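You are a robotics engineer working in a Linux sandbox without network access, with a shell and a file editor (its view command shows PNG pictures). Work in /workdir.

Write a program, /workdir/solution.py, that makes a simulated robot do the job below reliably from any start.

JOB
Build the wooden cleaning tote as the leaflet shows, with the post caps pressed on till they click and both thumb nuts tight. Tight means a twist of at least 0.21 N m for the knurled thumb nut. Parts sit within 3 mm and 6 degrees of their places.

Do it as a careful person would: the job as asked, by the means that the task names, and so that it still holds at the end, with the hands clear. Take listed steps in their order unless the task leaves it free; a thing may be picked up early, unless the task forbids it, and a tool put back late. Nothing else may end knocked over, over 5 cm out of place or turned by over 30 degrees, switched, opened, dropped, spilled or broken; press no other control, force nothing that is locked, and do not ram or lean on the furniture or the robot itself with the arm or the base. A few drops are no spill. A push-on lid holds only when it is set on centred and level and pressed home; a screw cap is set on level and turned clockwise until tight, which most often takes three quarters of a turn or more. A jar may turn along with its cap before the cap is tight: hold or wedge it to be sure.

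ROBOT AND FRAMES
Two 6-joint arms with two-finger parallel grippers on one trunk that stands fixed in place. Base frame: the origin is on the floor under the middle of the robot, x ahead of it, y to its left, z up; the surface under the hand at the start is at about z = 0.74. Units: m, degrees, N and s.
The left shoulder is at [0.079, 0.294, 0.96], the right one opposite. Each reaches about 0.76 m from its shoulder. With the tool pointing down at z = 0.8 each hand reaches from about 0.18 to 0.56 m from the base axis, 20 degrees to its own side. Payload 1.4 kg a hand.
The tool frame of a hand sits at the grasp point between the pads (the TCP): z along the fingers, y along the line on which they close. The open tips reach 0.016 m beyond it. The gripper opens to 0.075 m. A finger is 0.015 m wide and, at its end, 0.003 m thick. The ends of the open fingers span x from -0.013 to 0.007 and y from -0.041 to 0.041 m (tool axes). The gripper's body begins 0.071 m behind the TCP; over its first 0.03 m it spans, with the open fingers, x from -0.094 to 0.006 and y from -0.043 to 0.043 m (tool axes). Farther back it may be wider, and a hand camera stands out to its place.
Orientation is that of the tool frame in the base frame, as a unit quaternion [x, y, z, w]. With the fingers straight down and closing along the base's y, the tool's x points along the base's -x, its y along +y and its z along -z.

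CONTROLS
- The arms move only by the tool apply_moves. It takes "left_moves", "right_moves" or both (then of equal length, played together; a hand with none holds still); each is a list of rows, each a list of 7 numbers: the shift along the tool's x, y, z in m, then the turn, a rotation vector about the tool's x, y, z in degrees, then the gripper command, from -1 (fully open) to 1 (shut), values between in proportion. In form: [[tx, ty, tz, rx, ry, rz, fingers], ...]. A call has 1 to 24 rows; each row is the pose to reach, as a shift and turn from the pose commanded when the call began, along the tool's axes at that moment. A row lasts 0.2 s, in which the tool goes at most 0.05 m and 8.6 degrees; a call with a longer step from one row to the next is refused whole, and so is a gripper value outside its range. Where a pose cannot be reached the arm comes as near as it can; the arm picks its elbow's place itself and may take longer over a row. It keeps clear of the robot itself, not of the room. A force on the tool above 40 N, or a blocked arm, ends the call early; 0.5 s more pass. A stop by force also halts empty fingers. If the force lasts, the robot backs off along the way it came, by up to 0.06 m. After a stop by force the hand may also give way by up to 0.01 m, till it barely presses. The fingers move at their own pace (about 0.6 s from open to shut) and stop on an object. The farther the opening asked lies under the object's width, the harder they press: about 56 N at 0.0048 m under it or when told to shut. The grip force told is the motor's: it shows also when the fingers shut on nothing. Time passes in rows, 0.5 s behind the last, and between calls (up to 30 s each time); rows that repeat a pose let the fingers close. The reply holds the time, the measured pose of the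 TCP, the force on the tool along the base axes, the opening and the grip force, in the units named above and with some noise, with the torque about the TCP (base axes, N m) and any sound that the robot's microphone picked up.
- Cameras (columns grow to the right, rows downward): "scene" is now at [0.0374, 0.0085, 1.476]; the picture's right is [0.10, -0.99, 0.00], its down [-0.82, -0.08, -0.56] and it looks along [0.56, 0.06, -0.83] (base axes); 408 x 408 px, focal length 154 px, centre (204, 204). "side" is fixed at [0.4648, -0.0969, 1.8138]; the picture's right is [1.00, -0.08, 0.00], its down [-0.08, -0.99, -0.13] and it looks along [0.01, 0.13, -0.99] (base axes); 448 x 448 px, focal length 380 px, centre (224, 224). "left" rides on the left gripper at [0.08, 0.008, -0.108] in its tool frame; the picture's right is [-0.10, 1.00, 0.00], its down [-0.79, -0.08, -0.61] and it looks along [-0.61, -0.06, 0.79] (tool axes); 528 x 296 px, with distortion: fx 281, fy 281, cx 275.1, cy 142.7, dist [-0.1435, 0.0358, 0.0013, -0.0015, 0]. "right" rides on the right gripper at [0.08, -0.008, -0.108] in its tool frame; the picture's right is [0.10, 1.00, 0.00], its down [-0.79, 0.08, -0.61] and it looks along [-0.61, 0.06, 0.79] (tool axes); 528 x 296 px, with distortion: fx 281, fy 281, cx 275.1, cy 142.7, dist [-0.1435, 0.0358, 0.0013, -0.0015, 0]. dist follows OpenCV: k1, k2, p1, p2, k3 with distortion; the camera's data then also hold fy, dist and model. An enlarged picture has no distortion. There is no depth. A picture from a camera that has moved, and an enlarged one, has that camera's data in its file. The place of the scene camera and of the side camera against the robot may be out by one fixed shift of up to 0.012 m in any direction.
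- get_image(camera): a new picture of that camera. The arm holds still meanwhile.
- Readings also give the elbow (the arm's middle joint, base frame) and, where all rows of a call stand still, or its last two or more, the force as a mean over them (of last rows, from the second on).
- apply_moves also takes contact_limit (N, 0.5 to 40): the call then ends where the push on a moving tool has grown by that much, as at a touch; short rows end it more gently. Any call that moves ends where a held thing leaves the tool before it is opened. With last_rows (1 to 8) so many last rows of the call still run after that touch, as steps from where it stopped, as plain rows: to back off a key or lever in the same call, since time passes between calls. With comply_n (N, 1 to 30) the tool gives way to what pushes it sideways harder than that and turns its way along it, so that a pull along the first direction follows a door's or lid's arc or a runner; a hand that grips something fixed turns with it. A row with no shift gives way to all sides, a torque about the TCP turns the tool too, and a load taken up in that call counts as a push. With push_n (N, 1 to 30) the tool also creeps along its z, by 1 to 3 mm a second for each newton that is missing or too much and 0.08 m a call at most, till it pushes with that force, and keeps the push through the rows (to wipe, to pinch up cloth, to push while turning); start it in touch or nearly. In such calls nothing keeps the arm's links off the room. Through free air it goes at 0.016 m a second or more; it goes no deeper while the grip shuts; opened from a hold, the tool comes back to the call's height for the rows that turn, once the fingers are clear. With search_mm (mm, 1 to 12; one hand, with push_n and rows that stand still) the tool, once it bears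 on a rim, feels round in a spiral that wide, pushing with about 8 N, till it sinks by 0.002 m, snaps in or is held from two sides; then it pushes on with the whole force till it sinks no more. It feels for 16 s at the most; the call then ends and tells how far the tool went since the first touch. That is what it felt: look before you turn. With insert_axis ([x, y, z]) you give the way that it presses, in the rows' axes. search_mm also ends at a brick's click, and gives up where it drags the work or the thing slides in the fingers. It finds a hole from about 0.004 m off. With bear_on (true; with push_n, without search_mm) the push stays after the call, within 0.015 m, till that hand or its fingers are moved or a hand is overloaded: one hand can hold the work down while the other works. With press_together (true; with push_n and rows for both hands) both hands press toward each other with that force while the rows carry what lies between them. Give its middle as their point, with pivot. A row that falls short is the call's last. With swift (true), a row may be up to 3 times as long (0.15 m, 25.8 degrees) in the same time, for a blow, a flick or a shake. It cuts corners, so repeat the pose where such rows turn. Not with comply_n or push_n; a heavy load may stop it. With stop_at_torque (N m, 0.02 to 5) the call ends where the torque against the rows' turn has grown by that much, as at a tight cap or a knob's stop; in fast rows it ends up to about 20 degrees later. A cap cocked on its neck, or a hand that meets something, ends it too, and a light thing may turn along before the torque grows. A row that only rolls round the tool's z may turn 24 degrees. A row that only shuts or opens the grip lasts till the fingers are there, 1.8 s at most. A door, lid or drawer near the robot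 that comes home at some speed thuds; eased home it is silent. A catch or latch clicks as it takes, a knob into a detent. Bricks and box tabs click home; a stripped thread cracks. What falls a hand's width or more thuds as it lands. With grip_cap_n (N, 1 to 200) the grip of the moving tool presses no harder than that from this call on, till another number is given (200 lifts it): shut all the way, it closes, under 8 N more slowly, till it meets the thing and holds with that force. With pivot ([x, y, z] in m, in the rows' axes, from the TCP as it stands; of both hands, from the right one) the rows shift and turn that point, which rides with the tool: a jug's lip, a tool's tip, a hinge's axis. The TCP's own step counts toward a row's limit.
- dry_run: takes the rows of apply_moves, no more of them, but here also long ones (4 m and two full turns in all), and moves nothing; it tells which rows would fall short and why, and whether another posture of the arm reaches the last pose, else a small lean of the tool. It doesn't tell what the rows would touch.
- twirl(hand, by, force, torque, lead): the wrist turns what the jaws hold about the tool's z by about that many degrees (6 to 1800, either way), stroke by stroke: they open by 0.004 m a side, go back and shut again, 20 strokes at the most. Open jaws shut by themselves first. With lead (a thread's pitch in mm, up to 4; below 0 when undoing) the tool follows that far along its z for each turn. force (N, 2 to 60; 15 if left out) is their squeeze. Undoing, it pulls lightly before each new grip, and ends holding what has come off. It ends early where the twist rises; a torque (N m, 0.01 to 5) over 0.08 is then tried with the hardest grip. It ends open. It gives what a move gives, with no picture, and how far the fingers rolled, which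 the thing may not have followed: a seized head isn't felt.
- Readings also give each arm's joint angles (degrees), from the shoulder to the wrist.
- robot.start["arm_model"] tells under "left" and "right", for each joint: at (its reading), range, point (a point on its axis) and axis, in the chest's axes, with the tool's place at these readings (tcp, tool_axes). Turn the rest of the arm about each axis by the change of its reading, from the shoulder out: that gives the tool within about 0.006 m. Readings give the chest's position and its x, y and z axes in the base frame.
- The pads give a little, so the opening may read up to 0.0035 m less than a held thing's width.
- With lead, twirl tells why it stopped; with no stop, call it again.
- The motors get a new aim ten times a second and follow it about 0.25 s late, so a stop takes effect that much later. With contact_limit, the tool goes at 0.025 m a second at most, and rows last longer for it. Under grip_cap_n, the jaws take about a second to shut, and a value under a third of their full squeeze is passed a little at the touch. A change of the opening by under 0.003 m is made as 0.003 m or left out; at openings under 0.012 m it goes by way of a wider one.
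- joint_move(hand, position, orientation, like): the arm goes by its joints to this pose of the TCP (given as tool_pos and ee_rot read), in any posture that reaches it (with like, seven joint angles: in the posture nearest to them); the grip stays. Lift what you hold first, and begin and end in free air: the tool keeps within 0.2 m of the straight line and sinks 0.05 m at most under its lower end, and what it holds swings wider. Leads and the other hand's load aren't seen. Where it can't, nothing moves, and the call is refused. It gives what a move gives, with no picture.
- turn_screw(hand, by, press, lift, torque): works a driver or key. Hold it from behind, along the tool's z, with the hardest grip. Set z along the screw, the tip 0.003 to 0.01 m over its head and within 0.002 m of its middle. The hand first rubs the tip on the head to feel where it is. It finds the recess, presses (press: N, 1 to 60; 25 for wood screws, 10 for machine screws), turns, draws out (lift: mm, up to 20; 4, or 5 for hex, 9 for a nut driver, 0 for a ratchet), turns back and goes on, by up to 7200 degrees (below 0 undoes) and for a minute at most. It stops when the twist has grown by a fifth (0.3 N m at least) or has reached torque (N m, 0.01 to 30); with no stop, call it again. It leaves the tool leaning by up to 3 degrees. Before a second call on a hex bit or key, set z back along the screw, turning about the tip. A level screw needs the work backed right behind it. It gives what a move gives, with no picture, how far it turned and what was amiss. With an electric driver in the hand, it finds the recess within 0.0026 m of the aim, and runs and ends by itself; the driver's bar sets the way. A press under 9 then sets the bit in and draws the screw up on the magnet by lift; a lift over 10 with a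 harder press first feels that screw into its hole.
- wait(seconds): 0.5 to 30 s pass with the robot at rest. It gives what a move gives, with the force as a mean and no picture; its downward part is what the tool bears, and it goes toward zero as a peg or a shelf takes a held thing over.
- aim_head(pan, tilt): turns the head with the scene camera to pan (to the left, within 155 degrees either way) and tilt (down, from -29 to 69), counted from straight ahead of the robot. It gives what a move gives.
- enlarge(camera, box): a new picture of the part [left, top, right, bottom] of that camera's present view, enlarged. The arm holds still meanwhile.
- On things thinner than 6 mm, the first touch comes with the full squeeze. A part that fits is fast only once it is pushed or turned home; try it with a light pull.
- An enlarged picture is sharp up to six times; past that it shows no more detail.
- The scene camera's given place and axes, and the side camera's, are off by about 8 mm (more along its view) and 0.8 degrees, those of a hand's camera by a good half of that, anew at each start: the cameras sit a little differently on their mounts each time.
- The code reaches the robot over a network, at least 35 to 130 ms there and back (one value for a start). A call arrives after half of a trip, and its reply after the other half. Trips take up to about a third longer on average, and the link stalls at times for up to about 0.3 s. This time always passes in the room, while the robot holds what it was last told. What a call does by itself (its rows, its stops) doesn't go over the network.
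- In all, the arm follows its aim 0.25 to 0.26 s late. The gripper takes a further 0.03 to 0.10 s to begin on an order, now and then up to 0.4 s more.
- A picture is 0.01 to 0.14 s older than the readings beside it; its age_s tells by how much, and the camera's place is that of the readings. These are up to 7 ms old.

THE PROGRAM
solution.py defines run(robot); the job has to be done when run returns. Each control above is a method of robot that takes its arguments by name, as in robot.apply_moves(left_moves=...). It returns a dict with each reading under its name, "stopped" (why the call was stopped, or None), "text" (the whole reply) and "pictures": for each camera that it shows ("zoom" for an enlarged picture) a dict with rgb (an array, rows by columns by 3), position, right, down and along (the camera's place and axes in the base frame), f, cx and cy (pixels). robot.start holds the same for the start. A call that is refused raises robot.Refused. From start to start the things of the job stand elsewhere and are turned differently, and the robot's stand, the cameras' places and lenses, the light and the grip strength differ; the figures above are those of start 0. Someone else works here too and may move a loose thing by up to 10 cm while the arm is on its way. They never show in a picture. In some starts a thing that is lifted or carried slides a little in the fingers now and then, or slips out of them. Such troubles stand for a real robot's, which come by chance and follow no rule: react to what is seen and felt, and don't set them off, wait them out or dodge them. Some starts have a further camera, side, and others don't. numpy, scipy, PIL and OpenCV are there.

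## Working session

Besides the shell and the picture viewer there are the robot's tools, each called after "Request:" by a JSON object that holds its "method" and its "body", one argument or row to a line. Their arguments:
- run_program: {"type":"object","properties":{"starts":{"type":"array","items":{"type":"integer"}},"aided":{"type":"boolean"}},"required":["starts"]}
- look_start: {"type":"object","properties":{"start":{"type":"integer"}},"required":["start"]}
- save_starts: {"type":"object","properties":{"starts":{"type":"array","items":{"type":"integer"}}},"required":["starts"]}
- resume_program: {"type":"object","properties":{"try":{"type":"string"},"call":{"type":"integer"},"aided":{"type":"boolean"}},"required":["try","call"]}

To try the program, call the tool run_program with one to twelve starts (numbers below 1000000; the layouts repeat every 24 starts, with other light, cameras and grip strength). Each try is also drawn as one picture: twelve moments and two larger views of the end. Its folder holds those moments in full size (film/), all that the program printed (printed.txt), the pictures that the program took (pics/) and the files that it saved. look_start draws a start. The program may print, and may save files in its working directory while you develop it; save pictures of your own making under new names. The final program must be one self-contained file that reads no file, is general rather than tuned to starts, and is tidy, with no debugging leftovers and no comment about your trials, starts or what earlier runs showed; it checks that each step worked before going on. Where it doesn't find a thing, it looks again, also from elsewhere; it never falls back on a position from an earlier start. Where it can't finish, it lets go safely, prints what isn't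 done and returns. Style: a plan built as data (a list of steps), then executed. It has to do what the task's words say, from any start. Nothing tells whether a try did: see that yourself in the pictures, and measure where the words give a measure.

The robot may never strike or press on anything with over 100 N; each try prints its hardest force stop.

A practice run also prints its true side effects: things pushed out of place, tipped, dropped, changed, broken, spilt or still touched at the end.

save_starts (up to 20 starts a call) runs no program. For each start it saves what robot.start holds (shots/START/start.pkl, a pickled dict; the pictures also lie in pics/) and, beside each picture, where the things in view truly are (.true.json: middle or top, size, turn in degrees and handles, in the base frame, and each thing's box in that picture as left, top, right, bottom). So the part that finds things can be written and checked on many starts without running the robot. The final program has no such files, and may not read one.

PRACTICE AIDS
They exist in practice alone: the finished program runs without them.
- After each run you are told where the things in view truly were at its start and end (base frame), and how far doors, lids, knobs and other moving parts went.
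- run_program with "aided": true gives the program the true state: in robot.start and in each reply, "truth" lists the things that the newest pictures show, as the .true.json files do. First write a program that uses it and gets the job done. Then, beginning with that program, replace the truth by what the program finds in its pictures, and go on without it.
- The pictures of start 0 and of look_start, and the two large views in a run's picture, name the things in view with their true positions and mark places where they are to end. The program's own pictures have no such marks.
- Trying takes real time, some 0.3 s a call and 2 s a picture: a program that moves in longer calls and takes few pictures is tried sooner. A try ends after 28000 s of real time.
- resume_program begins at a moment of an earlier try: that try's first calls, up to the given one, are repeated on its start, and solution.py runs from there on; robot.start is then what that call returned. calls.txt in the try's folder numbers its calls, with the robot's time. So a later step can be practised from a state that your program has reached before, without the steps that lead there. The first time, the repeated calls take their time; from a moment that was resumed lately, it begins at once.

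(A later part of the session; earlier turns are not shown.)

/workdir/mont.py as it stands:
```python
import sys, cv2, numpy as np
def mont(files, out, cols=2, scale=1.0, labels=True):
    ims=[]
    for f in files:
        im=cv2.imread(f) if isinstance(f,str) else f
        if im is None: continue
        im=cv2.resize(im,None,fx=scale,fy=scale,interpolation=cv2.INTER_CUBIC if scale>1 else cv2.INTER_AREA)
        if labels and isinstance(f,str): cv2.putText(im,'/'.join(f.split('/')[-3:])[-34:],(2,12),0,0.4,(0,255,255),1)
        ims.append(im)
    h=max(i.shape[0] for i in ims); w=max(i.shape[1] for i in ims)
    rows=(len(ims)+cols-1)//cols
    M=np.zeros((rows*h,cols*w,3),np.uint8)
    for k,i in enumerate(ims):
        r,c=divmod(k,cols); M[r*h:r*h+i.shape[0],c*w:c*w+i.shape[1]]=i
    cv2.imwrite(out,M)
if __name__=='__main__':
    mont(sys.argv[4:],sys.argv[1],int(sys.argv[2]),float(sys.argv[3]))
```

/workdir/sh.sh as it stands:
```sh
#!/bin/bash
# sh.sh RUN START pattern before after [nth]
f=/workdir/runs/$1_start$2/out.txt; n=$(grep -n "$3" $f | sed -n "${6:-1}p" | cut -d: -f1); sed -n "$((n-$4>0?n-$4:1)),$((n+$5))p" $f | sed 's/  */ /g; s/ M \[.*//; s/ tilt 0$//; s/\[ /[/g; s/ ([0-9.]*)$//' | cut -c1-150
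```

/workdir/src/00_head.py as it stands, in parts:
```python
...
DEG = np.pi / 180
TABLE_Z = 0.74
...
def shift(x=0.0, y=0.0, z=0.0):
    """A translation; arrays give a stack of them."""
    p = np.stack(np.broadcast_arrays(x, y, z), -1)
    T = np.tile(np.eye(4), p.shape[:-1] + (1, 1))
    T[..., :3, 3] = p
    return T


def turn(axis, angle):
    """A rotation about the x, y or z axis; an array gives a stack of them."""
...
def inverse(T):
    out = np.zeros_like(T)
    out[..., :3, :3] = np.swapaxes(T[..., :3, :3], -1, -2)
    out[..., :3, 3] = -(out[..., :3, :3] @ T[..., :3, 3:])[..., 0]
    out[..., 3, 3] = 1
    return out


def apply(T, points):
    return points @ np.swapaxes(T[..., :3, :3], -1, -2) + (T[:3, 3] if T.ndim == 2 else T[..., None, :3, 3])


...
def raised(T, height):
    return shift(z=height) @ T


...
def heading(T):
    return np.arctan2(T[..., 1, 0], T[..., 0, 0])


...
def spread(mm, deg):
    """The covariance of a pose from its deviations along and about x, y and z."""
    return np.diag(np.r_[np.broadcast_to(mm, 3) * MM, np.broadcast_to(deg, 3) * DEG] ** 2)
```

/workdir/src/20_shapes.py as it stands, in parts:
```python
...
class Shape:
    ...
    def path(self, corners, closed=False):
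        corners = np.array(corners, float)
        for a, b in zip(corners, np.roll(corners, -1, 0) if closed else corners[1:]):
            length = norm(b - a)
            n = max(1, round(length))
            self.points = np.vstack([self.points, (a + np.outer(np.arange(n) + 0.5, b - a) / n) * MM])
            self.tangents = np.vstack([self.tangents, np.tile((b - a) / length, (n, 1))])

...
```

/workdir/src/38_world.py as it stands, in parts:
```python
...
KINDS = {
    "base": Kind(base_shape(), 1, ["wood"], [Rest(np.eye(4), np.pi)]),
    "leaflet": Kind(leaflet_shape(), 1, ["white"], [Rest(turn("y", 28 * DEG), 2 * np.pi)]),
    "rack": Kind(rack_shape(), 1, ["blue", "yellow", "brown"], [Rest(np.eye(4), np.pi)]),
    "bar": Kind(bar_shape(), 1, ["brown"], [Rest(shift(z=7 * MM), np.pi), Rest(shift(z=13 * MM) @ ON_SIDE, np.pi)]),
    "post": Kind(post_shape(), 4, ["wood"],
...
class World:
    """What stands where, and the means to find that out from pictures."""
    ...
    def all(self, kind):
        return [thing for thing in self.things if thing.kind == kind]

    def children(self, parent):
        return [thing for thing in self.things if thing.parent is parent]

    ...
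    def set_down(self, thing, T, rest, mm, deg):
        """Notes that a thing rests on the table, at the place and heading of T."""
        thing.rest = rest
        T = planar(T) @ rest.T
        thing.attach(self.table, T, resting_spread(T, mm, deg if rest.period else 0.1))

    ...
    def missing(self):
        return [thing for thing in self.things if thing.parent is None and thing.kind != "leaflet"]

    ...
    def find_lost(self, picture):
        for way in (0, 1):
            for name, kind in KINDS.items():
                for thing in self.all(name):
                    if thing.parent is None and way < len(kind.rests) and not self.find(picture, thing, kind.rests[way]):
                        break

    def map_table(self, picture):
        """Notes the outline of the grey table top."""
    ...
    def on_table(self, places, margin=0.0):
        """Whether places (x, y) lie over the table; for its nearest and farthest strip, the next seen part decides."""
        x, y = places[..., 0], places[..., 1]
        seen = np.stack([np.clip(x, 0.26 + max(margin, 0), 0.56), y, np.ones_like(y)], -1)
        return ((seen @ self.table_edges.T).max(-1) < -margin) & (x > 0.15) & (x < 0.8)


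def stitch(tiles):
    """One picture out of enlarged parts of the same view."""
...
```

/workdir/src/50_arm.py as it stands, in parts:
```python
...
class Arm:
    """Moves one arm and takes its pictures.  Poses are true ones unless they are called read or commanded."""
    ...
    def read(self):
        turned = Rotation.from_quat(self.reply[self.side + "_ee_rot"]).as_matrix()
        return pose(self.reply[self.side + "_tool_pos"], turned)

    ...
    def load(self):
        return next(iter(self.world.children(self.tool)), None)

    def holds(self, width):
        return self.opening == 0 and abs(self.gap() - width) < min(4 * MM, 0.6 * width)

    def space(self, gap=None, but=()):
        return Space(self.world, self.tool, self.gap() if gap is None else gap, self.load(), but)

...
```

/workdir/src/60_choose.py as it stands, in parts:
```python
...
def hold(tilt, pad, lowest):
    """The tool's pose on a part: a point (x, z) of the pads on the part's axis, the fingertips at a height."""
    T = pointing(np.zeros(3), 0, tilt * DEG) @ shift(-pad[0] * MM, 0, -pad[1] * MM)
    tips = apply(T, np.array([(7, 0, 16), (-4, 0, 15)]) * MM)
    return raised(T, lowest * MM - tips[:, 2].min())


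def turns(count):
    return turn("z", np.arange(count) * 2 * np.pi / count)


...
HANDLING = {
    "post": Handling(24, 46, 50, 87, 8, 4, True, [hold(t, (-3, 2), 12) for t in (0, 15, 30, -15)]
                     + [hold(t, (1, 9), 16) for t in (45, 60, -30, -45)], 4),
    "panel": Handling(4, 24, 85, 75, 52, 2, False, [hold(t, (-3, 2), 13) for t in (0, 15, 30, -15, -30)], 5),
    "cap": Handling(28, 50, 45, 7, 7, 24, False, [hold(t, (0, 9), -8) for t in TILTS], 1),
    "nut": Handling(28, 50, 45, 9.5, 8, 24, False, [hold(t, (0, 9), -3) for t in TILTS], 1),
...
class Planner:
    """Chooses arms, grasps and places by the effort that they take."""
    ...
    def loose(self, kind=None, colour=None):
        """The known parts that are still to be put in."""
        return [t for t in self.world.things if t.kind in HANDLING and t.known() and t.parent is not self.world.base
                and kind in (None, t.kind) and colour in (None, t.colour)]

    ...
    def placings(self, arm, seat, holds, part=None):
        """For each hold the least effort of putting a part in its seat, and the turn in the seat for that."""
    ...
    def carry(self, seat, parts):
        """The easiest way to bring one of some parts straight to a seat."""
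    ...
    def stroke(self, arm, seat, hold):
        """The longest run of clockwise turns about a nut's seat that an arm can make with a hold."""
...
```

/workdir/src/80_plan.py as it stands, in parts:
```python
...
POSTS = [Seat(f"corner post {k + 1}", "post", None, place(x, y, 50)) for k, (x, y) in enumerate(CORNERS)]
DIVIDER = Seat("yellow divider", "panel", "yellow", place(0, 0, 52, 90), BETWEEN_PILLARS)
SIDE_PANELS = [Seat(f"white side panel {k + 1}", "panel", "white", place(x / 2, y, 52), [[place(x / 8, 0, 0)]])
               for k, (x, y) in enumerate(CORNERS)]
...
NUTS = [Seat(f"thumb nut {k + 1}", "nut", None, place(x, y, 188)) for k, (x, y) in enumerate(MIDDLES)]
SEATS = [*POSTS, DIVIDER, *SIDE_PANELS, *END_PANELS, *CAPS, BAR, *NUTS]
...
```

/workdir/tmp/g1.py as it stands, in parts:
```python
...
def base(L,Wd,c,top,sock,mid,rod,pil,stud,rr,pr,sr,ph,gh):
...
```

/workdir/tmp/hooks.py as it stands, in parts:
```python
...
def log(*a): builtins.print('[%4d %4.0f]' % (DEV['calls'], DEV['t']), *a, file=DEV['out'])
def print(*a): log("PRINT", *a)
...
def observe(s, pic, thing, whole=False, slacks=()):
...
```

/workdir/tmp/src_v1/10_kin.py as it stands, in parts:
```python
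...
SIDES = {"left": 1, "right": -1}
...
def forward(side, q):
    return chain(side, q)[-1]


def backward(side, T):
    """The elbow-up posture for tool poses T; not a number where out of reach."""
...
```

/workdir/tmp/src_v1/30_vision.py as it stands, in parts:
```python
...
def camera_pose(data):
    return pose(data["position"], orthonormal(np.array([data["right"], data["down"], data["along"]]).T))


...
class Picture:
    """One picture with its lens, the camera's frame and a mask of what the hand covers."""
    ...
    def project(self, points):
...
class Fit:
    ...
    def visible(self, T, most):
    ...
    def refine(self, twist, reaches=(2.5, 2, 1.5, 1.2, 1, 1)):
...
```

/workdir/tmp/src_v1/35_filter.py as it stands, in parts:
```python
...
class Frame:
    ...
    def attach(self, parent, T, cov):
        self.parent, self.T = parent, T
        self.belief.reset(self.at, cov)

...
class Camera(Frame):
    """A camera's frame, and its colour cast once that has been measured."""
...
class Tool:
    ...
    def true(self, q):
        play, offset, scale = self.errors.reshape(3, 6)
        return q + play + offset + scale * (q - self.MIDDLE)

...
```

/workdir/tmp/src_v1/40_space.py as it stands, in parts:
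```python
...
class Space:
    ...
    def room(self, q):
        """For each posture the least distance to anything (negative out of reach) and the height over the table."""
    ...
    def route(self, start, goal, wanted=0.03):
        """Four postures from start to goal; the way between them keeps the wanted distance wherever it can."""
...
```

```bash
cd /workdir && cat > tmp/off.py <<'E'
import glob,pickle,sys,time,os
exec(''.join(open(f).read() for f in sorted(glob.glob('/workdir/src/*.py'))))
np.set_printoptions(precision=1,suppress=True,linewidth=200)
sys.path.insert(0,'/workdir')
class R: pass
def world(s):
    """world from the true state saved for a start, or from the survey of run 007"""
    f=f'/workdir/tmp/W{s}.pkl'
    if not os.path.exists(f):
        L=pickle.load(open(f'/workdir/runs/007_start{s}/log.pkl','rb'));W=World()
        data=stitch([e['pic'] for e in L if e['name'][0]=='t'])
        W.head=Camera(W.belief,W.floor,camera_pose(data),spread((6,6,9),.6));pic=Picture(data,W.head);W.map_table(pic);W.find_lost(pic)
        [W.observe(pic,p) for p in W.all('panel')]
        pickle.dump([(t.kind,t.T,t.colour,t.parent is not None, KINDS[t.kind].rests.index(t.rest) if 0 else 0) for t in W.things[:-1]]+[W.table_edges],open(f,'wb'))
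    D=pickle.load(open(f,'rb'));W=World();W.table_edges=D[-1]
    for t,(k,T,c,ok,_) in zip(W.things,D[:-1]):
        t.colour=c
        if ok and k!='panel': t.attach(W.table,T,spread(1,1))
    r=R();r.start=pickle.load(open(f'/workdir/shots/{s}/start.pkl','rb'))
    arms=[Arm(r,W,x) for x in SIDES]
    return W,arms,Planner(W,arms)
E
cat > tmp/r1.py <<'E'
exec(open('/workdir/tmp/off.py').read())
W,arms,P=world(2);arm=arms[0]
W.set_down(W.base,shift(.335,-.020)@turn('z',heading(W.base.world())),W.base.rest,1,1);print(heading(W.base.world())/DEG)
for t,s in zip(W.all('post'),POSTS): t.attach(W.base,s.T,spread(1,1));t.seat=s.T
for s in [DIVIDER,SIDE_PANELS[0]]:
    t=P.loose('panel',s.colour)[0];t.attach(W.base,s.T,spread(1,1));t.seat=s.T
seat=SIDE_PANELS[1]
c=P.carry(seat,P.loose('panel','white'));print(c.cost,c.arm.side,c.hold[:3,2])
part=c.thing;T0=raised(part.world()@c.grasp,.09);part.attach(arm.tool,inverse(c.hold),spread(1,1))
turn_=P.placings(arm,seat,inverse(part.T)[None],part)[1][0]
G=W.base.world()@seat.T@raised(seat.ways_in[0][0],.1)@turn_@inverse(part.T)
q0,q1=backward('left',T0),backward('left',G);print(q0/DEG,q1/DEG,G[:3,3]*1e3)
for k in range(4):
    sp=arm.space(.004);r=sp.route(q0,q1)
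    q=np.array([a+(b-a)*t for a,b in zip(r,r[1:]) for t in np.linspace(0,1,11)[1:]])
    print(r[1:3]/DEG);print(sp.room(q)[0]*1e3)
    qq=np.array([a+(b-a)*t for a,b in zip(r,r[1:]) for t in np.linspace(0,1,101)[1:]]);print(sp.room(qq)[0].min()*1e3)
E
OMP_NUM_THREADS=1 python3 tmp/r1.py
```

```text
-91.54658512622572
0.9829105377393998 left [ 0.  0. -1.]
[-17.4  28.   87.5  64.4  -0.2  73.1] [-63.1  53.3  40.6  86.1   0.   28.4] [278.2 -84.2 921. ]
[[-53.5  22.1  58.   71.2   0.3  58.4]
 [-55.8  18.9  58.8  52.2   2.1  41.7]]
[40.  40.  40.  40.  40.  39.1 40.  40.  40.  40.  40.  40.  40.  40.  40.  40.  40.  40.  40.  40.  40.  40.  40.  40.  40.  40.  40.  37.8 25.6 15.1]
15.05
[[-30.6  27.   73.4  81.   -8.9  57. ]
 [-51.3  42.2  47.8  56.9  -3.5  52.3]]
[37.4 40.  40.  40.  40.  40.  40.  40.  40.  40.  40.  40.  40.  40.  40.  40.  40.  40.  40.  40.  40.  40.  40.  38.5 40.  40.  40.  38.9 25.1 15.1]
15.05
[[ -4.4   3.7  76.6  64.3   1.9  68.9]
 [-62.9  37.8  38.   76.1  -5.2  36.8]]
[40.  40.  40.  40.  40.  40.  40.  40.  40.  40.  40.  40.  40.  40.  40.  40.  40.  40.  40.  40.  40.  40.  40.  40.  40.  40.  37.2 28.9 21.4 15.1]
15.05
[[-36.8  29.1  58.7  67.5   3.8  70. ]
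 [-49.2  34.5  43.9  66.7   4.2  20.3]]
[40.  40.  40.  40.  40.  40.  40.  40.  40.  40.  40.  40.  40.  40.  40.  40.  40.  40.  40.  40.  40.  40.  40.  40.  40.  40.  38.3 29.  20.8 15.1]
15.05
```

```bash
cd /workdir && for f in runs/01[2-5]_start*/out.txt; do grep -n -B3 "has been moved\|not where it was\|otherwise than" $f | grep "False" | head -2 | sed "s|^|${f:5:11} |; s/  */ /g" | cut -c1-130; done; ./sh.sh 015 7 "something has been moved" 6 10
```

```text
012_start0/ 110-[ 106 202] settle False [-0.2 0.1 3.2] (0.0)
012_start0/ 112-[ 109 205] see#48 base False s0.34 e34 su1 tier0/3 wood d [-2.9 -2. 0. 0.1 -0.1 3.1] err far
013_start5/ 363-[ 331 463] see#129 base False s0.16 e-220 su1 tier0/3 wood d [ 1.1 -2.1 -0.3 -0.2 -0.1 0.4] err far
014_start3/ 605-[ 513 702] see#192 post False s0.19 e-68 su0 tier0/3 wood d [-0. -0. 0.2 -0. 0. -0. ] err far
015_start2/ 561-[ 448 645] see#175 base False s0.10 e-313 su19 tier0/3 wood d [ 8.1 7.9 4.1 0.8 -1.4 1. ] err far
015_start2/ 613-[ 489 706] see#190 base False s0.09 e-320 su18 tier0/3 None d [10.5 4.9 5. 0.7 -1.2 0.7] err far
015_start4/ 247-[ 230 332] see#103 post False s0.23 e-58 su6 tier0/3 white d [-4.6 0.4 -1.3 0.2 0.7 0.1] err far
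015_start4/ 249-[ 230 332] see#105 post False s0.29 e0 su3 tier0/3 None d [-1.5 1.4 0.6 0.2 0.1 0.1] err far
015_start7/ 127-[ 121 214] see#60 cap False s0.05 e-83 su3 tier0/3 white d [ 0.5 -3.9 -2.1 -0.7 0.1 -0.2] err far
[116 196] see#59 post True s0.80 e558 su2 tier0/1 wood d [0.6 -0.3 2.5 -0.4 -0.1 -1.9] err [-1.8 6.4 -0.5]
[116 196] ferry cap 0.8 right [290. -235.]
[118 205] swing l p[79. 515. 979.] q[84. -2. 107. 74. 1. 0.]
[120 214] swing r p[316. 93. 804.] q[51. 56. 62. 62. 1. 66.]
[121 214] see#60 cap False s0.05 e-83 su3 tier0/3 white d [0.5 -3.9 -2.1 -0.7 0.1 -0.2] err far
[121 214] see#61 base True s0.74 e135 su2 tier0/1 wood d [-2.5 -2.1 -0.6 -0.1 -0. 0.4] err [-4.3 11. 1.2]
[121 214] PRINT set the base within reach: something has been moved
[124 225] swing r p[77. -512. 981.] q[-87. -3. 107. 77. 1. -2.]
[132 225] see#62 base True s0.81 e1980 su1 tier0/1 wood d [0. -0.2 0.2 -0. 0. 0. ] err [-4.3 11. 1.4]
[132 225] see#63 leaflet True s0.90 e393 su1 tier0/1 None d [-0.2 0. 0.1 -0. 0.2 -0.1] 
[132 225] see#64 rack True s0.49 e786 su1 tier1/3 None d [-3.7 1. -0.1 0.1 -0.1 -0.8] 
[132 225] see#65 bar True s0.87 e297 su12 tier0/1 brown d [4.2 -0.4 0. -0. -0.1 -0.1] err [-15.2 10.2 -0.1]
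[132 225] see#66 post True s0.89 e505 su0 tier0/1 wood d [-0. 0. -0.1 0. 0. -0. ] err [2.3 7.2 -0.1]
[132 225] see#67 post True s0.88 e476 su0 tier0/1 wood d [0. 0. -0.1 0. -0. -0. ] err [-0.9 9.8 -0.1]
[132 225] see#68 post True s0.80 e473 su2 tier0/1 wood d [-0.1 -0.9 -0. 0.1 -0.1 -0.1] err [-2. 5.5 0.1]
[132 225] see#69 post True s0.87 e439 su0 tier0/1 wood d [0. -0. -0.1 -0. -0. -0. ] err [2.2 10.9 0. ]
[132 225] see#70 nut True s0.81 e105 su1 tier0/1 yellow d [-0. 0.1 0. -0. -0.1 0. ] 
```

```bash
cd /workdir && ./sh.sh 013 5 "see#129 base False" 8 14; grep "find base\|best_haul" runs/013_start5/out.txt | cut -c1-140; echo; grep "find base\|find cap" runs/015_start7/out.txt runs/015_start2/out.txt | cut -c1-120
```

```text
[319 446] see#126 base True s0.77 e1116 su0 tier0/1 wood d [-0.5 -0. 0.1 0. 0.1 -0. ] err [7.2 1.6 1.7]
[320 446] see#127 nut True s0.78 e299 su1 tier0/1 yellow d [-0.1 -0. 0. 0.3 0.4 -0. ] 
[321 447] settle True [0.2 -0.7 3.1]
[325 452] settle True [-0.3 -0.9 -0.6]
[326 453] grip 25.7
[328 455] see#128 nut True s0.73 e232 su1 tier0/1 yellow d [-0.8 -0. -0.3 0.1 1.7 0. ] 
[330 463] .33 [-5.6 -9.5 30.9] lag [8.5 -5. 4.6] F [3.7 -0.9 -5.8]
[330 463] swing l p[403. 148. 970.] q[-18. 23. 79. 84. 0. -106.]
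[331 463] see#129 base False s0.16 e-220 su1 tier0/3 wood d [1.1 -2.1 -0.3 -0.2 -0.1 0.4] err far
[331 463] PRINT put in the thumb nut 1: the base is not where it was
[333 470] swing l p[119. 508. 973.] q[86. -2. 110. 76. 16. -2.]
[341 470] see#130 leaflet True s0.86 e466 su2 tier0/1 None d [-0.3 -0. 0.1 -0. 0.2 -0.1] 
[341 470] see#131 rack False s0.07 e-1059 su0 tier0/3 None d [0.4 -0.2 -0. -0. -0. -0.1] 
[341 470] see#132 post True s0.84 e533 su1 tier0/1 wood d [0. -0.1 -0.1 0. 0. 0. ] err [5.5 1.5 -0.7]
[341 470] see#133 post True s0.87 e468 su1 tier0/1 wood d [-0. -0.1 -0.1 -0. -0. 0. ] err [3.3 1.3 -0.3]
[341 470] see#134 post True s0.77 e419 su1 tier0/1 wood d [-0.1 -0.1 -0. -0. 0. -0. ] err [4.5 0.3 -0.6]
[341 470] see#135 post True s0.79 e386 su1 tier0/1 wood d [-0. -0. -0. -0. -0. 0.] err [3.8 0.2 -0.3]
[341 470] see#136 nut True s0.85 e114 su1 tier0/1 yellow d [-0. -0.1 -0. -0. -0. -0. ] 
[341 470] see#137 cap True s0.87 e134 su1 tier0/1 brown d [-0. -0.1 -0.1 -0. -0. 0. ] err far
[341 470] see#138 cap True s0.87 e130 su1 tier0/1 brown d [-0. -0.1 -0. 0. -0. 0. ] err [5. 0.2 -0.5]
[341 470] see#139 cap True s0.87 e120 su1 tier0/1 brown d [0. -0.1 -0.2 0. -0. 0. ] err [2.8 1. -0.5]
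[341 470] see#140 cap True s0.86 e116 su1 tier0/1 brown d [0. -0.1 -0.1 -0. 0. 0. ] err [3.3 0.6 -0.5]
[341 470] find base False
[  11   10]  find base True [423.7 154.4 739. ] (5.8)
[  46   96]  best_haul base 6.2 left [431.2 155.3] -> [350. 140.] turn 0 blockers ['bar'] (0.4)
[ 341  470]  find base False  (2.3)
[ 349  470]  find base False  (2.5)
[ 357  470]  find base False  (2.2)
[ 369  503]  find base True [334.7 338.2 740. ] (4.5)

runs/015_start7/out.txt:[  12   12]  find base True [519.7  47.3 740. ] (6.2)
runs/015_start7/out.txt:[  12   12]  find cap True [ 425.9 -234.7  750.7] (0.5)
runs/015_start7/out.txt:[  12   12]  find cap True [315.4  98.4 750.6] (0.5)
runs/015_start7/out.txt:[  12   12]  find cap True [ 583.3 -159.5  750.6] (0.5)
runs/015_start7/out.txt:[  12   12]  find cap True [ 610.1 -294.   750.6] (0.5)
runs/015_start7/out.txt:[ 132  225]  find cap True [364.5  47.4 751. ] (0.7)
runs/015_start2/out.txt:[  11    9]  find base True [400.5 -12.8 740.4] (5.2)
runs/015_start2/out.txt:[  11    9]  find cap True [ 253.5 -325.5  751.2] (0.6)
runs/015_start2/out.txt:[  11    9]  find cap True [ 410.9 -358.   751.2] (0.5)
runs/015_start2/out.txt:[  11    9]  find cap True [ 556.5 -297.   751.2] (0.5)
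runs/015_start2/out.txt:[  11    9]  find cap True [ 548.1 -408.8  751.2] (0.5)
```

```bash
cd /workdir && cat > solution.py <<'E'
def run(robot):
    print(robot.start["text"][:1500])
    from PIL import Image
    r = robot.enlarge(camera="scene", box=[140, 130, 300, 290])
    Image.fromarray(r["pictures"]["zoom"]["rgb"]).save("z.png")
E
```

```text
(no output)
```

Request:
{"method": "resume_program", "body": {
  "try": "015_start2",
  "call": 446
}}

```text
start 2: the program ran to its end; ended at 642 s after 1 calls; force stops 0; side effects: wc panel1 is still touched; picture: runs/016_start2/film.png
truly, at the start (base frame, m): tote base middle [0.399, -0.01, 0.834], turned 89.0 degrees; grooved post middle [0.323, -0.423, 0.78], turned -146.0 degrees; grooved post middle [0.384, -0.198, 0.78], turned 112.0 degrees; grooved post middle [0.253, -0.213, 0.78], turned 57.0 degrees; grooved post middle [0.354, -0.252, 0.78], turned 90.0 degrees; tote panel middle [0.33, 0.225, 0.783], turned -90.0 degrees; tote panel middle [0.398, 0.225, 0.783], turned -90.0 degrees; tote panel middle [0.432, 0.225, 0.783], turned -90.0 degrees; tote panel middle [0.534, 0.224, 0.783], turned -90.0 degrees; tote panel middle [0.364, 0.225, 0.783], turned -90.0 degrees; tote panel middle [0.5, 0.225, 0.783], turned -90.0 degrees; tote panel middle [0.466, 0.225, 0.783], turned -90.0 degrees; handle bar middle [0.626, -0.034, 0.747], turned -83.0 degrees; post cap middle [0.546, -0.406, 0.751], turned 32.0 degrees; post cap middle [0.252, -0.323, 0.751], turned 106.0 degrees; post cap middle [0.555, -0.295, 0.751], turned -140.0 degrees
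truly, at the end (base frame, m): tote base middle [0.276, -0.088, 0.835], turned 68.0 degrees; grooved post middle [0.267, 0.035, 0.79], turned -113.0 degrees; grooved post middle [0.287, -0.211, 0.79], turned 68.0 degrees; grooved post middle [0.184, -0.17, 0.788], turned 68.0 degrees; grooved post middle [0.368, -0.006, 0.792], turned -22.0 degrees; tote panel middle [0.33, 0.225, 0.783], turned -90.0 degrees; tote panel middle [0.333, -0.109, 0.952], turned 140.0 degrees; tote panel middle [0.307, -0.159, 0.793], turned -112.0 degrees; tote panel middle [0.534, 0.224, 0.783], turned -90.0 degrees; tote panel middle [0.364, 0.225, 0.783], turned -90.0 degrees; tote panel middle [0.5, 0.225, 0.783], turned -90.0 degrees; tote panel middle [0.276, -0.088, 0.792], turned -22.0 degrees; handle bar middle [0.626, -0.034, 0.747], turned -83.0 degrees; post cap middle [0.546, -0.406, 0.751], turned 32.0 degrees; post cap middle [0.252, -0.323, 0.751], turned 106.0 degrees; post cap middle [0.555, -0.295, 0.751], turned -140.0 degrees
t: 642.1
left_tool_pos: [0.3246, -0.0946, 0.9773]
left_ee_rot: [0.338, 0.921, -0.058, 0.185]
left_ft_force: [4.7, -3.1, 2.1]
left_torque: [0.29, -0.15, 0.1]
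left_finger_gap: 0.0035
left_grip_force: 50.4
left_joint angles: [57.3, 37.3, 0.0, 55.7, 65.8, 97.4, 15.6]
left_elbow: [0.1572, 0.1481, 1.1699]
right_tool_pos: [0.0827, -0.5141, 0.978]
right_ee_rot: [0.665, 0.747, 0.001, 0.002]
right_ft_force: [-0.2, 0.8, 0.0]
right_torque: [0.02, 0.0, -0.02]
right_finger_gap: 0.0403
right_grip_force: 0.0
right_joint angles: [-83.9, -2.9, 0.0, 107.8, 75.0, 89.8, -0.6]
right_elbow: [0.061, -0.3072, 1.224]
left joints allow a turn about the tool's z of: [140.0, -100.0]
chest position: [0.0002, 0.0002, 0.96]
chest axes: [[1.0, 0.0, -0.0001], [0.0, 1.0, -0.0001], [0.0001, 0.0001, 1.0]]
head pan, tilt: [0.1, 61.1]
```

```bash
cd /workdir && cat >> tmp/r1.py <<'E'
print('----')
q0=backward('left',raised(forward('left',np.array([-5,22,106,53,2,-95])*DEG),.045))
for k in range(14):
    sp=arm.space(.004);r=sp.route(q0,q1)
    qq=np.array([a+(b-a)*t for a,b in zip(r,r[1:]) for t in np.linspace(0,1,101)[1:]]);ro=sp.room(qq)[0]
    print(r[1:3].ravel()/DEG,'%.1f at %d'%(ro[10:-12].min()*1e3,ro[10:-12].argmin()+10), sp.room(np.array([q0,q1]))[0]*1e3)
print(sp.room(np.array([[-57.3,37.3,55.7,65.8,-7.4,15.6],[-50,34,60,65.8,-7.4,0]])*DEG))
E
OMP_NUM_THREADS=1 python3 tmp/r1.py | sed -n '/----/,$p'
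```

```text
----
[-10.6  14.   77.7  74.6   4.3 -57.4 -55.5  42.7  38.   77.1   9.5 -33.9] 21.5 at 287 [20.1 15. ]
[-14.9  18.4  86.7  57.1   0.6 -50.1 -54.7  30.8  47.5  60.4   4.3 -11.7] 25.1 at 287 [20.1 15. ]
[-38.8  14.8  77.5  56.7   1.8 -51.1 -53.8  36.7  45.7  69.8  -0.4 -26.1] 19.1 at 287 [20.1 15. ]
[-40.7   6.3  90.8  59.5   3.5 -41.4 -59.3  28.6  47.4  73.8   1.4 -14.2] 20.2 at 287 [20.1 15. ]
[-22.2  13.2  68.   74.7   1.8 -42.9 -53.   35.   60.7  57.9   3.  -18. ] 19.2 at 287 [20.1 15. ]
[-27.6  22.4  67.7  81.    1.5 -52.8 -61.3  33.2  38.   81.   -0.4 -29.5] 21.4 at 287 [20.1 15. ]
[-13.3  31.2  64.6  59.6  -0.2 -47.1 -60.9  12.5  59.8  58.9  -1.9   9.1] 24.6 at 287 [20.1 15. ]
[-18.3  33.5  47.1  77.9   5.  -55.2 -47.3  31.2  47.1  68.2   4.8 -18.9] 18.3 at 287 [20.1 15. ]
[-31.1  25.9  71.3  71.    4.1 -51.5 -59.2  32.   42.3  73.8   1.6   4.3] 21.1 at 125 [20.1 15. ]
[-10.9  33.2  64.7  81.  -13.1 -57.  -55.7  35.9  38.   71.5   3.1  -4. ] 22.9 at 287 [20.1 15. ]
[-23.8  14.5  80.3  74.8  -3.  -39.3 -54.6  33.6  50.5  62.2  -1.9  -2.9] 21.6 at 287 [20.1 15. ]
[-33.8   5.7  79.5  81.   -1.4 -61.9 -58.1  43.3  39.3  64.   -2.9  -8.6] 25.5 at 287 [20.1 15. ]
[-17.3  19.4  70.7  79.6   2.7 -69.9 -55.6  33.5  44.5  64.4  -1.7  11.3] 23.9 at 287 [20.1 15. ]
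[ -3.  -11.   89.5  81.    4.8 -66.4 -58.7  31.2  51.2  59.4  -3.2  -1.3] 24.4 at 287 [20.1 15. ]
(array([0., 0.]), array([0.2, 0.2]))
```

Request:
{"method": "resume_program", "body": {
  "try": "015_start2",
  "call": 450
}}

```text
start 2: the program ran to its end; ended at 647 s after 1 calls; force stops 0; side effects: wc post2 is still touched; wc panel1 is still touched; picture: runs/017_start2/film.png
truly, at the start (base frame, m): tote base middle [0.399, -0.01, 0.834], turned 89.0 degrees; grooved post middle [0.323, -0.423, 0.78], turned -146.0 degrees; grooved post middle [0.384, -0.198, 0.78], turned 112.0 degrees; grooved post middle [0.253, -0.213, 0.78], turned 57.0 degrees; grooved post middle [0.354, -0.252, 0.78], turned 90.0 degrees; tote panel middle [0.33, 0.225, 0.783], turned -90.0 degrees; tote panel middle [0.398, 0.225, 0.783], turned -90.0 degrees; tote panel middle [0.432, 0.225, 0.783], turned -90.0 degrees; tote panel middle [0.534, 0.224, 0.783], turned -90.0 degrees; tote panel middle [0.364, 0.225, 0.783], turned -90.0 degrees; tote panel middle [0.5, 0.225, 0.783], turned -90.0 degrees; tote panel middle [0.466, 0.225, 0.783], turned -90.0 degrees; handle bar middle [0.626, -0.034, 0.747], turned -83.0 degrees; post cap middle [0.546, -0.406, 0.751], turned 32.0 degrees; post cap middle [0.252, -0.323, 0.751], turned 106.0 degrees; post cap middle [0.555, -0.295, 0.751], turned -140.0 degrees
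truly, at the end (base frame, m): tote base middle [0.274, -0.101, 0.84], turned 62.0 degrees; grooved post middle [0.282, 0.021, 0.794], turned -119.0 degrees; grooved post middle [0.273, -0.225, 0.798], turned 62.0 degrees; grooved post middle [0.178, -0.173, 0.789], turned 64.0 degrees; grooved post middle [0.377, -0.031, 0.804], turned -28.0 degrees; tote panel middle [0.33, 0.225, 0.783], turned -90.0 degrees; tote panel middle [0.32, -0.089, 0.927], turned 92.0 degrees; tote panel middle [0.299, -0.177, 0.801], turned -118.0 degrees; tote panel middle [0.534, 0.224, 0.783], turned -90.0 degrees; tote panel middle [0.364, 0.225, 0.783], turned -90.0 degrees; tote panel middle [0.5, 0.225, 0.783], turned -90.0 degrees; tote panel middle [0.277, -0.102, 0.798], turned -28.0 degrees; handle bar middle [0.626, -0.034, 0.747], turned -83.0 degrees; post cap middle [0.546, -0.406, 0.751], turned 32.0 degrees; post cap middle [0.252, -0.323, 0.751], turned 106.0 degrees; post cap middle [0.555, -0.295, 0.751], turned -140.0 degrees
t: 647.3
left_tool_pos: [0.3146, -0.0757, 0.9559]
left_ee_rot: [0.697, 0.712, 0.039, 0.072]
left_ft_force: [9.0, -2.1, 2.8]
left_torque: [0.03, -0.17, 0.25]
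left_finger_gap: 0.0037
left_grip_force: 50.4
left_joint angles: [60.9, 48.6, 0.0, 41.3, 83.4, 96.6, -28.3]
left_elbow: [0.1662, 0.1101, 1.1349]
left hand out of reach, approached as far as the arm can: row 3 (row 3: joint 4 at its end (1 is at the shoulder); short by 0.03 m and 4.0 degrees)
right_tool_pos: [0.0828, -0.5141, 0.978]
right_ee_rot: [0.665, 0.747, 0.001, 0.002]
right_ft_force: [-0.2, 0.6, 0.1]
right_torque: [0.01, 0.0, -0.01]
right_finger_gap: 0.0403
right_grip_force: 0.0
right_joint angles: [-83.9, -2.9, 0.0, 107.8, 75.0, 89.8, -0.6]
right_elbow: [0.061, -0.3072, 1.224]
left joints allow a turn about the tool's z of: [90.0, -10.0]
chest position: [0.0002, 0.0001, 0.96]
chest axes: [[1.0, 0.0, 0.0], [0.0, 1.0, 0.0], [0.0, 0.0, 1.0]]
head pan, tilt: [0.1, 61.1]
```

```bash
cd /workdir && grep -n "find post\|best_haul\|STEP\|ferry" runs/015_start4/out.txt | head -34 | sed 's/  */ /g' | cut -c1-120; ./sh.sh 015 4 "STEP put in the corner post 3" 0 8; python3 mont.py tmp/m.jpg 2 0.8 runs/015_start4/o0103.jpg runs/015_start4/o0105.jpg runs/015_start4/o0104.jpg runs/015_start4/film/11*.png
```

```text
2:[ 0 0] STEP survey the table real 0 cpu 0
14:[ 11 10] find post True [ 400.1 -107.3 780.9] (1.7)
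16:[ 11 10] find post True [211.5 400.7 780.9] (1.5)
18:[ 11 10] find post True [227.9 306.9 781. ] (1.7)
20:[ 11 10] find post True [ 465.8 -307.1 780.9] (1.8)
40:[ 11 10] STEP calibrate the arms real 110 cpu 30
68:[ 47 90] STEP look for hidden parts real 154 cpu 34
69:[ 47 90] STEP draw the rack within reach real 154 cpu 34
70:[ 47 90] best_haul rack 1.5 left [546.6 281.8] -> [421.6 281.8] turn 0 blockers [] (0.0)
89:[ 77 128] STEP set the base within reach real 194 cpu 39
90:[ 77 128] best_haul base 10.9 right [529.7 -42.7] -> [335. 40.] turn 0 blockers ['post', 'cap'] (0.3)
91:[ 77 128] ferry post 0.6 right [ 410. -385.] (0.4)
110:[ 99 168] ferry cap 0.6 right [ 310. -410.] (0.9)
144:[ 153 233] STEP put in the corner post 1 real 275 cpu 48
195:[ 190 279] STEP put in the corner post 2 real 317 cpu 51
243:[ 227 322] STEP put in the corner post 3 real 357 cpu 54
264:[ 240 340] find post True [211.3 307.6 782.4] (1.9)
293:[ 252 357] find post True [211.2 307.8 782.5] (1.3)
322:[ 264 373] find post True [214.3 312.9 782.3] (1.6)
351:[ 276 390] find post True [202.8 294.1 782.3] (1.6)
380:[ 288 407] find post True [203.1 415.3 782.3] (1.4)
382:[ 288 407] find post True [210.5 306.6 782.3] (1.7)
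411:[ 300 424] find post True [211.4 308. 782.3] (1.5)
440:[ 312 442] find post True [196.8 284.5 782.3] (1.7)
467:[ 324 459] find post True [189.2 387.8 782.2] (2.0)
469:[ 324 459] find post True [203.4 295.2 782.2] (1.9)
498:[ 336 478] find post True [214. 312.2 782.2] (1.8)
527:[ 348 495] find post True [211.8 308.8 782.2] (1.2)
556:[ 360 511] find post True [201.1 291.3 782.1] (1.4)
572:[ 362 520] STEP let go real 531 cpu 114
[227 322] STEP put in the corner post 3 real 357 cpu 54
[227 322] carry 0.2 left
[228 327] swing r p[80. -512. 977.] q[-85. -3. 108. 71. -1. -0.]
[229 332] swing l p[210. 312. 858.] q[-2. -10. 144. 47. 0. 30.]
[230 332] see#103 post False s0.23 e-58 su6 tier0/3 white d [-4.6 0.4 -1.3 0.2 0.7 0.1] err far
[230 332] see#104 rack True s0.64 e196 su3 tier0/3 None d [1.3 0.3 -0.4 0.1 0.2 -0.5] 
[230 332] see#105 post False s0.29 e0 su3 tier0/3 None d [-1.5 1.4 0.6 0.2 0.1 0.1] err far
[230 332] PRINT put in the corner post 3: something has been moved
[232 340] swing l p[80. 515. 979.] q[86. -2. 108. 74. 0. 2.]
```

View /workdir/tmp/m.jpg

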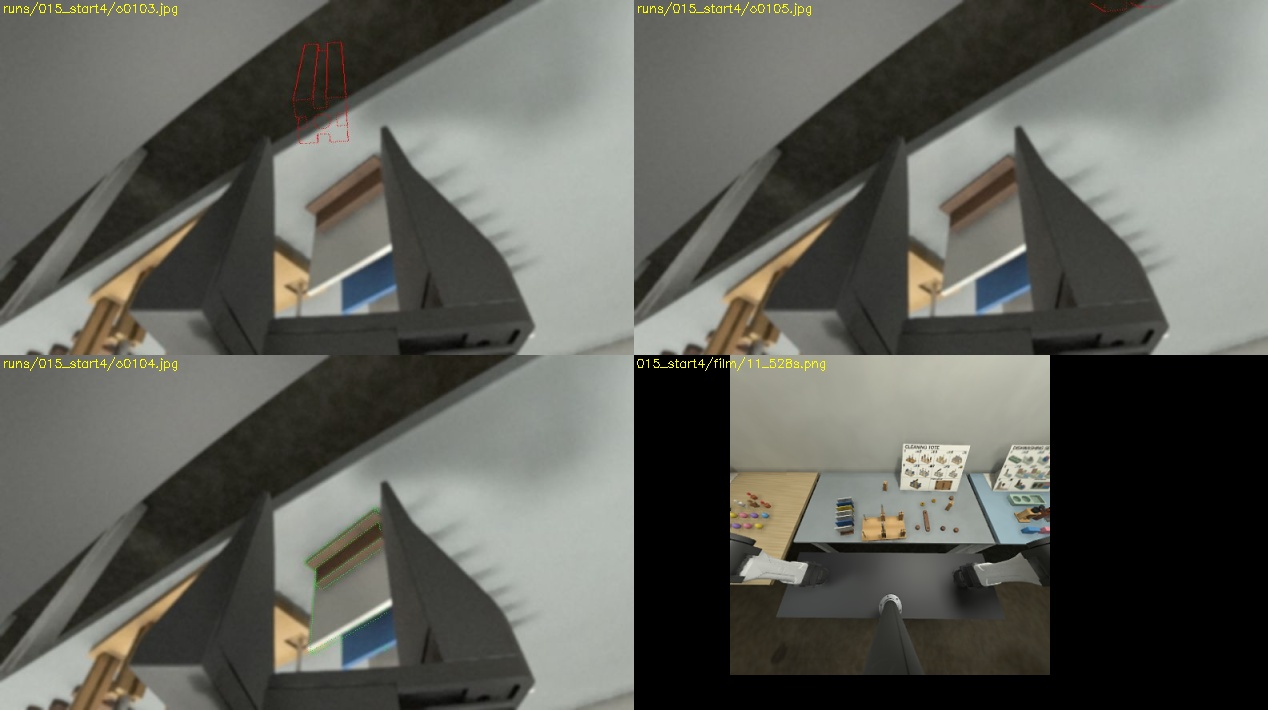

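```bash
cd /workdir && ls runs/015_start4/pics | head -24 | tr '\n' ' '; cat > tmp/sv.py <<'E'
exec(open('/workdir/tmp/off.py').read())
import json
from PIL import Image
from mont import mont
def tiles(d):
    fs=sorted(glob.glob(d+'/pics/*zoom.json'))[:8]
    return [{**json.load(open(f)),'rgb':np.array(Image.open(f[:-4]+'png').convert('RGB'))} for f in fs]
def truth(s):
    out=[]
    for f in glob.glob(f'/workdir/shots/{s}/pics/*.true.json'):
        j=json.load(open(f)); j=j if isinstance(j,list) else j.get('things',j)
        out+=[(t['name'],np.array(t['centre'])) for t in j]
    return out
if __name__=='__main__':
  ims=[]
  for d in sys.argv[1:]:
    s=int(d.split('start')[1])%24;W=World();data=stitch(tiles(d));t0=time.time()
    W.head=Camera(W.belief,W.floor,camera_pose(data),spread((6,6,9),.6));pic=Picture(data,W.head);W.map_table(pic);W.find_lost(pic)
    line=[]
    im=np.ascontiguousarray(data['rgb'][:,:,::-1].astype(np.uint8))
    for t in W.children(W.table):
        fit=W.fit(pic,t,True);m=fit.refine(np.zeros(6))
        line.append('%s%s %.2f/%d'%(t.kind[:3],'' if m and m.score>.7 else '(%d,%d)'%tuple(t.world()[:2,3]*1e3),m.score if m else 0,m.evidence if m else 0))
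        for u in pic.project(apply(fit.T,fit.visible(fit.T,600)[0])).astype(int): cv2.circle(im,tuple(u),1,(0,255,0),-1)
    g=np.stack(np.meshgrid(np.arange(.1,.85,.01),np.arange(-.7,.7,.01),TABLE_Z),-1).reshape(-1,3)
    g=g[W.on_table(g[:,:2])&~W.on_table(g[:,:2],.012)]
    for u in pic.project(apply(inverse(W.head.world()),g)).astype(int): cv2.circle(im,tuple(u),3,(0,0,255),-1)
    ims.append(im);print(d[-11:],'%.0fs'%(time.time()-t0),' '.join(line),'MISSING',[t.kind for t in W.missing()])
  mont(ims,os.environ.get('O','tmp/m.jpg'),2,.5)
E
ls -d runs/01[345]_start* | tr '\n' ' '; (OMP_NUM_THREADS=1 O=tmp/m2.jpg python3 tmp/sv.py runs/015_start{0,1,2,6} > tmp/o1.txt &  OMP_NUM_THREADS=1 python3 tmp/sv.py runs/015_start{4,7,8,10} ; wait; cat tmp/o1.txt)
```

```text
000_left.json 000_left.png 000_right.json 000_right.png 000_scene.json 000_scene.png 000_side.json 000_side.png 005_zoom.json 005_zoom.png 006_zoom.json 006_zoom.png 007_zoom.json 007_zoom.png 008_zoom.json 008_zoom.png 009_zoom.json 009_zoom.png 010_zoom.json 010_zoom.png 011_zoom.json 011_zoom.png 012_zoom.json 012_zoom.png runs/013_start0 runs/013_start1 runs/013_start5 runs/014_start0 runs/014_start3 runs/014_start5 runs/014_start8 runs/015_start0 runs/015_start1 runs/015_start10 runs/015_start2 runs/015_start4 runs/015_start6 runs/015_start7 runs/015_start8 /015_start4 29s bas 0.81/1971 lea 0.89/399 rac 0.77/1584 bar 0.85/326 pos 0.86/502 pos(207,392) 0.55/219 pos(228,307) 0.53/215 pos 0.86/449 nut 0.86/106 nut 0.86/100 cap 0.85/138 cap 0.84/132 cap 0.84/125 cap 0.85/105 MISSING []
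/015_start7 30s bas 0.82/2026 lea 0.91/396 rac 0.75/1502 bar 0.88/346 pos 0.89/508 pos 0.87/475 pos 0.84/488 pos 0.86/438 nut 0.80/105 nut 0.86/92 cap 0.88/130 cap 0.82/132 cap 0.86/118 cap 0.85/109 MISSING []
/015_start8 30s bas 0.89/2330 lea 0.86/440 rac 0.85/2274 bar 0.90/398 pos 0.90/551 pos 0.87/481 pos 0.88/484 pos 0.87/435 nut 0.84/111 nut 0.81/113 cap 0.89/147 cap 0.87/147 cap 0.87/131 cap 0.87/127 MISSING []
015_start10 26s bas 0.86/2314 lea 0.93/418 rac 0.82/2597 bar 0.94/390 pos 0.91/553 pos 0.85/522 pos 0.88/417 pos 0.76/332 nut 0.92/116 nut 0.89/117 cap 0.89/140 cap 0.87/139 cap 0.88/127 cap 0.86/116 MISSING []
/015_start0 27s bas 0.87/2187 lea 0.92/427 rac 0.82/2654 bar 0.92/385 pos 0.92/542 pos 0.92/533 pos 0.93/466 pos 0.87/369 nut 0.90/113 nut 0.89/108 cap 0.90/148 cap 0.89/124 cap 0.89/124 cap 0.86/122 MISSING []
/015_start1 25s bas 0.85/2239 lea 0.91/444 rac 0.84/2205 bar 0.89/359 pos 0.88/477 pos 0.84/432 pos 0.80/430 pos 0.78/429 nut 0.83/114 nut 0.84/107 cap 0.85/146 cap 0.87/141 cap 0.87/126 cap 0.90/89 MISSING []
/015_start2 28s bas 0.87/2201 lea 0.88/426 rac 0.79/2112 bar(628,-36) 0.69/204 pos 0.91/523 pos 0.92/501 pos 0.88/503 pos 0.79/451 nut 0.84/110 nut 0.86/105 cap 0.87/134 cap 0.88/126 cap 0.86/113 cap 0.86/110 MISSING []
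/015_start6 26s bas 0.80/2104 lea 0.86/481 rac 0.80/2547 bar 0.90/392 pos 0.87/491 pos 0.83/495 pos 0.82/381 pos 0.77/378 nut 0.89/124 nut 0.86/103 cap 0.87/134 cap 0.83/118 cap 0.85/111 cap 0.87/78 MISSING []
```

View /workdir/tmp/m.jpg

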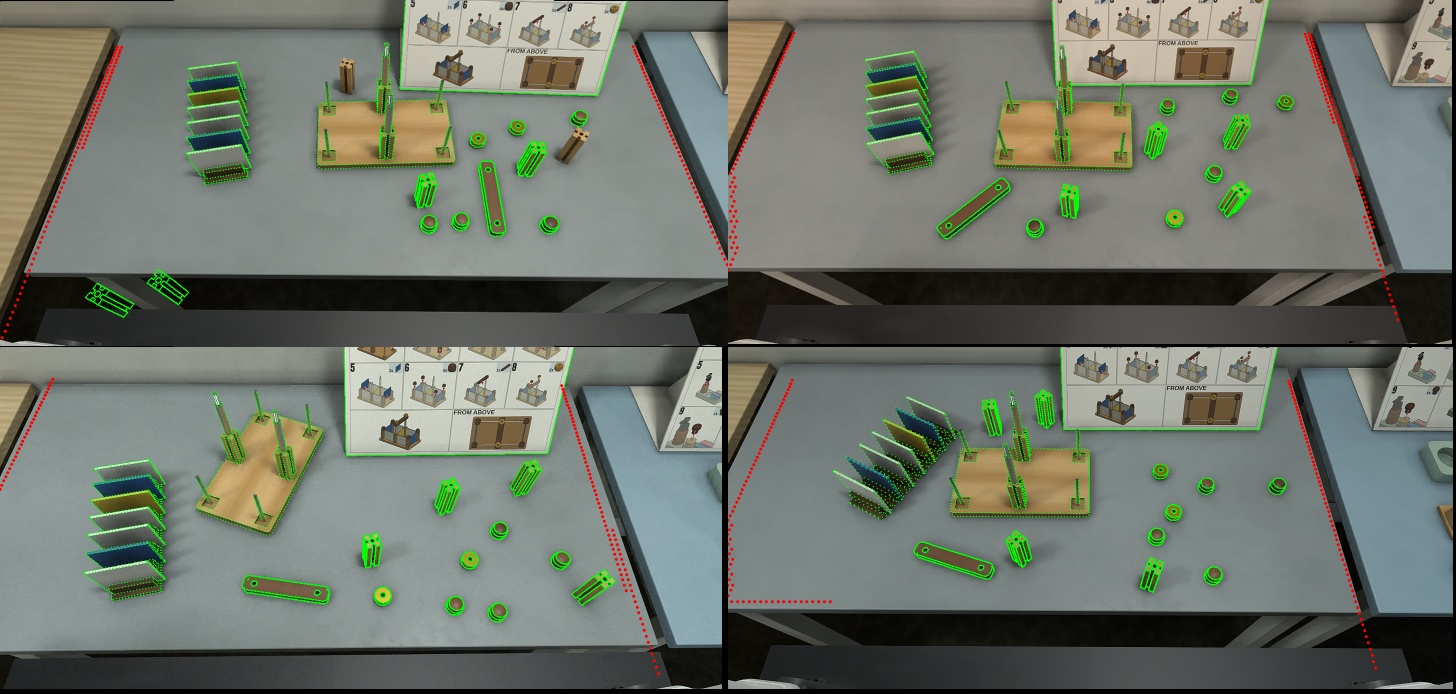

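```bash
cd /workdir && ./sh.sh 015 0 "STEP screw on the thumb nut 2" 4 6; grep -n "carry\|ferry" runs/015_start0/out.txt | tail -32 | head -12| sed 's/  */ /g'; grep "sight h" runs/015_start0/out.txt | tail -1
cat > tmp/r2.py <<'E'
exec(open('/workdir/tmp/off.py').read())
W,arms,P=world(0)
W.set_down(W.base,shift(.367,.127)@turn('z',-96*DEG),W.base.rest,1,1)
for s in SEATS[:-1]:
    t=P.loose(s.kind,s.colour)[0];t.attach(W.base,s.T,spread(1,1));t.seat=s.T
way=HANDLING['nut']
for seat in NUTS:
  for arm in arms:
    print((W.base.world()@seat.T)[:3,3]*1e3,arm.side,P.placings(arm,seat,way.holds)[0],[len(P.stroke(arm,seat,h)) for h in way.holds])
    T=W.base.world()@seat.T@way.turns@way.holds[0]
    print(np.nanmin(backward(arm.side,raised(T,.0345))[:,3])/DEG)
E
OMP_NUM_THREADS=1 python3 tmp/r2.py 2>&1 | grep -v Warn
```

```text
[941 1450] turned True Mz -0.14 F [1.4 -1. -0.6] lag 0.0 q6 -17.3
[948 1459] prove True Mz 0.43 F [0.4 0.1 0.8] lag 4.5 q6 -11.8
[950 1461] grip 49.6
[950 1461] turn_once True n32
[951 1463] STEP screw on the thumb nut 2 real 1297 cpu 121
[951 1463] carry inf None
[951 1463] ferry nut 8.0 right [490. -285.]
[952 1468] swing l p[79. 511. 979.] q[88. -3. 108. 80. 2. -3.]
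[953 1474] swing r p[494. -283. 809.] q[3. 52. 67. 59. 1. 18.]
[954 1474] see#353 nut True s0.79 e133 su1 tier0/1 yellow d [-2. -0. -1.4 -0.1 0.3 0.1] 
[955 1474] see#354 nut True s0.74 e274 su2 tier0/1 yellow d [0. -0.1 0.4 -0.1 -0.1 0.1] 
1093:[ 951 1463] carry inf None (0.0)
1094:[ 951 1463] ferry nut 8.0 right [ 490. -285.] (0.6)
1109:[ 972 1493] carry inf None (0.0)
1112:[ 973 1497] carry inf None (0.0)
1113:[ 973 1497] ferry nut 8.0 right [ 490. -285.] (0.5)
1127:[ 991 1520] carry inf None (0.0)
1130:[ 992 1524] carry inf None (0.0)
1131:[ 992 1524] ferry nut 8.0 right [ 490. -285.] (0.6)
1137:[ 997 1531] carry inf None (0.0)
1138:[ 997 1531] ferry nut 8.0 right [ 490. -285.] (0.7)
1144:[1002 1538] carry inf None (0.0)
1145:[1002 1538] ferry nut 8.0 right [ 490. -285.] (0.6)
[ 938 1442]  sight h 0.7 yaw 81.8 [378.1 117.8] (0.7)
  print(np.nanmin(backward(arm.side,raised(T,.0345))[:,3])/DEG)
[421.7 121.3 928. ] left [1.1 0.5 0.7 0.6 0.6 0.6] [32, 26, 6, 24, 6, 23]
77.72183924001742
[421.7 121.3 928. ] right [inf inf inf inf inf 0.6] [0, 0, 0, 0, 0, 13]
nan
[312.3 132.7 928. ] left [0. 0. 0. 0. 0. 0.] [32, 30, 13, 26, 9, 24]
74.33083429802646
[312.3 132.7 928. ] right [inf inf inf 0.  0.6 0. ] [0, 0, 0, 17, 3, 19]
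95.09111730226688
```

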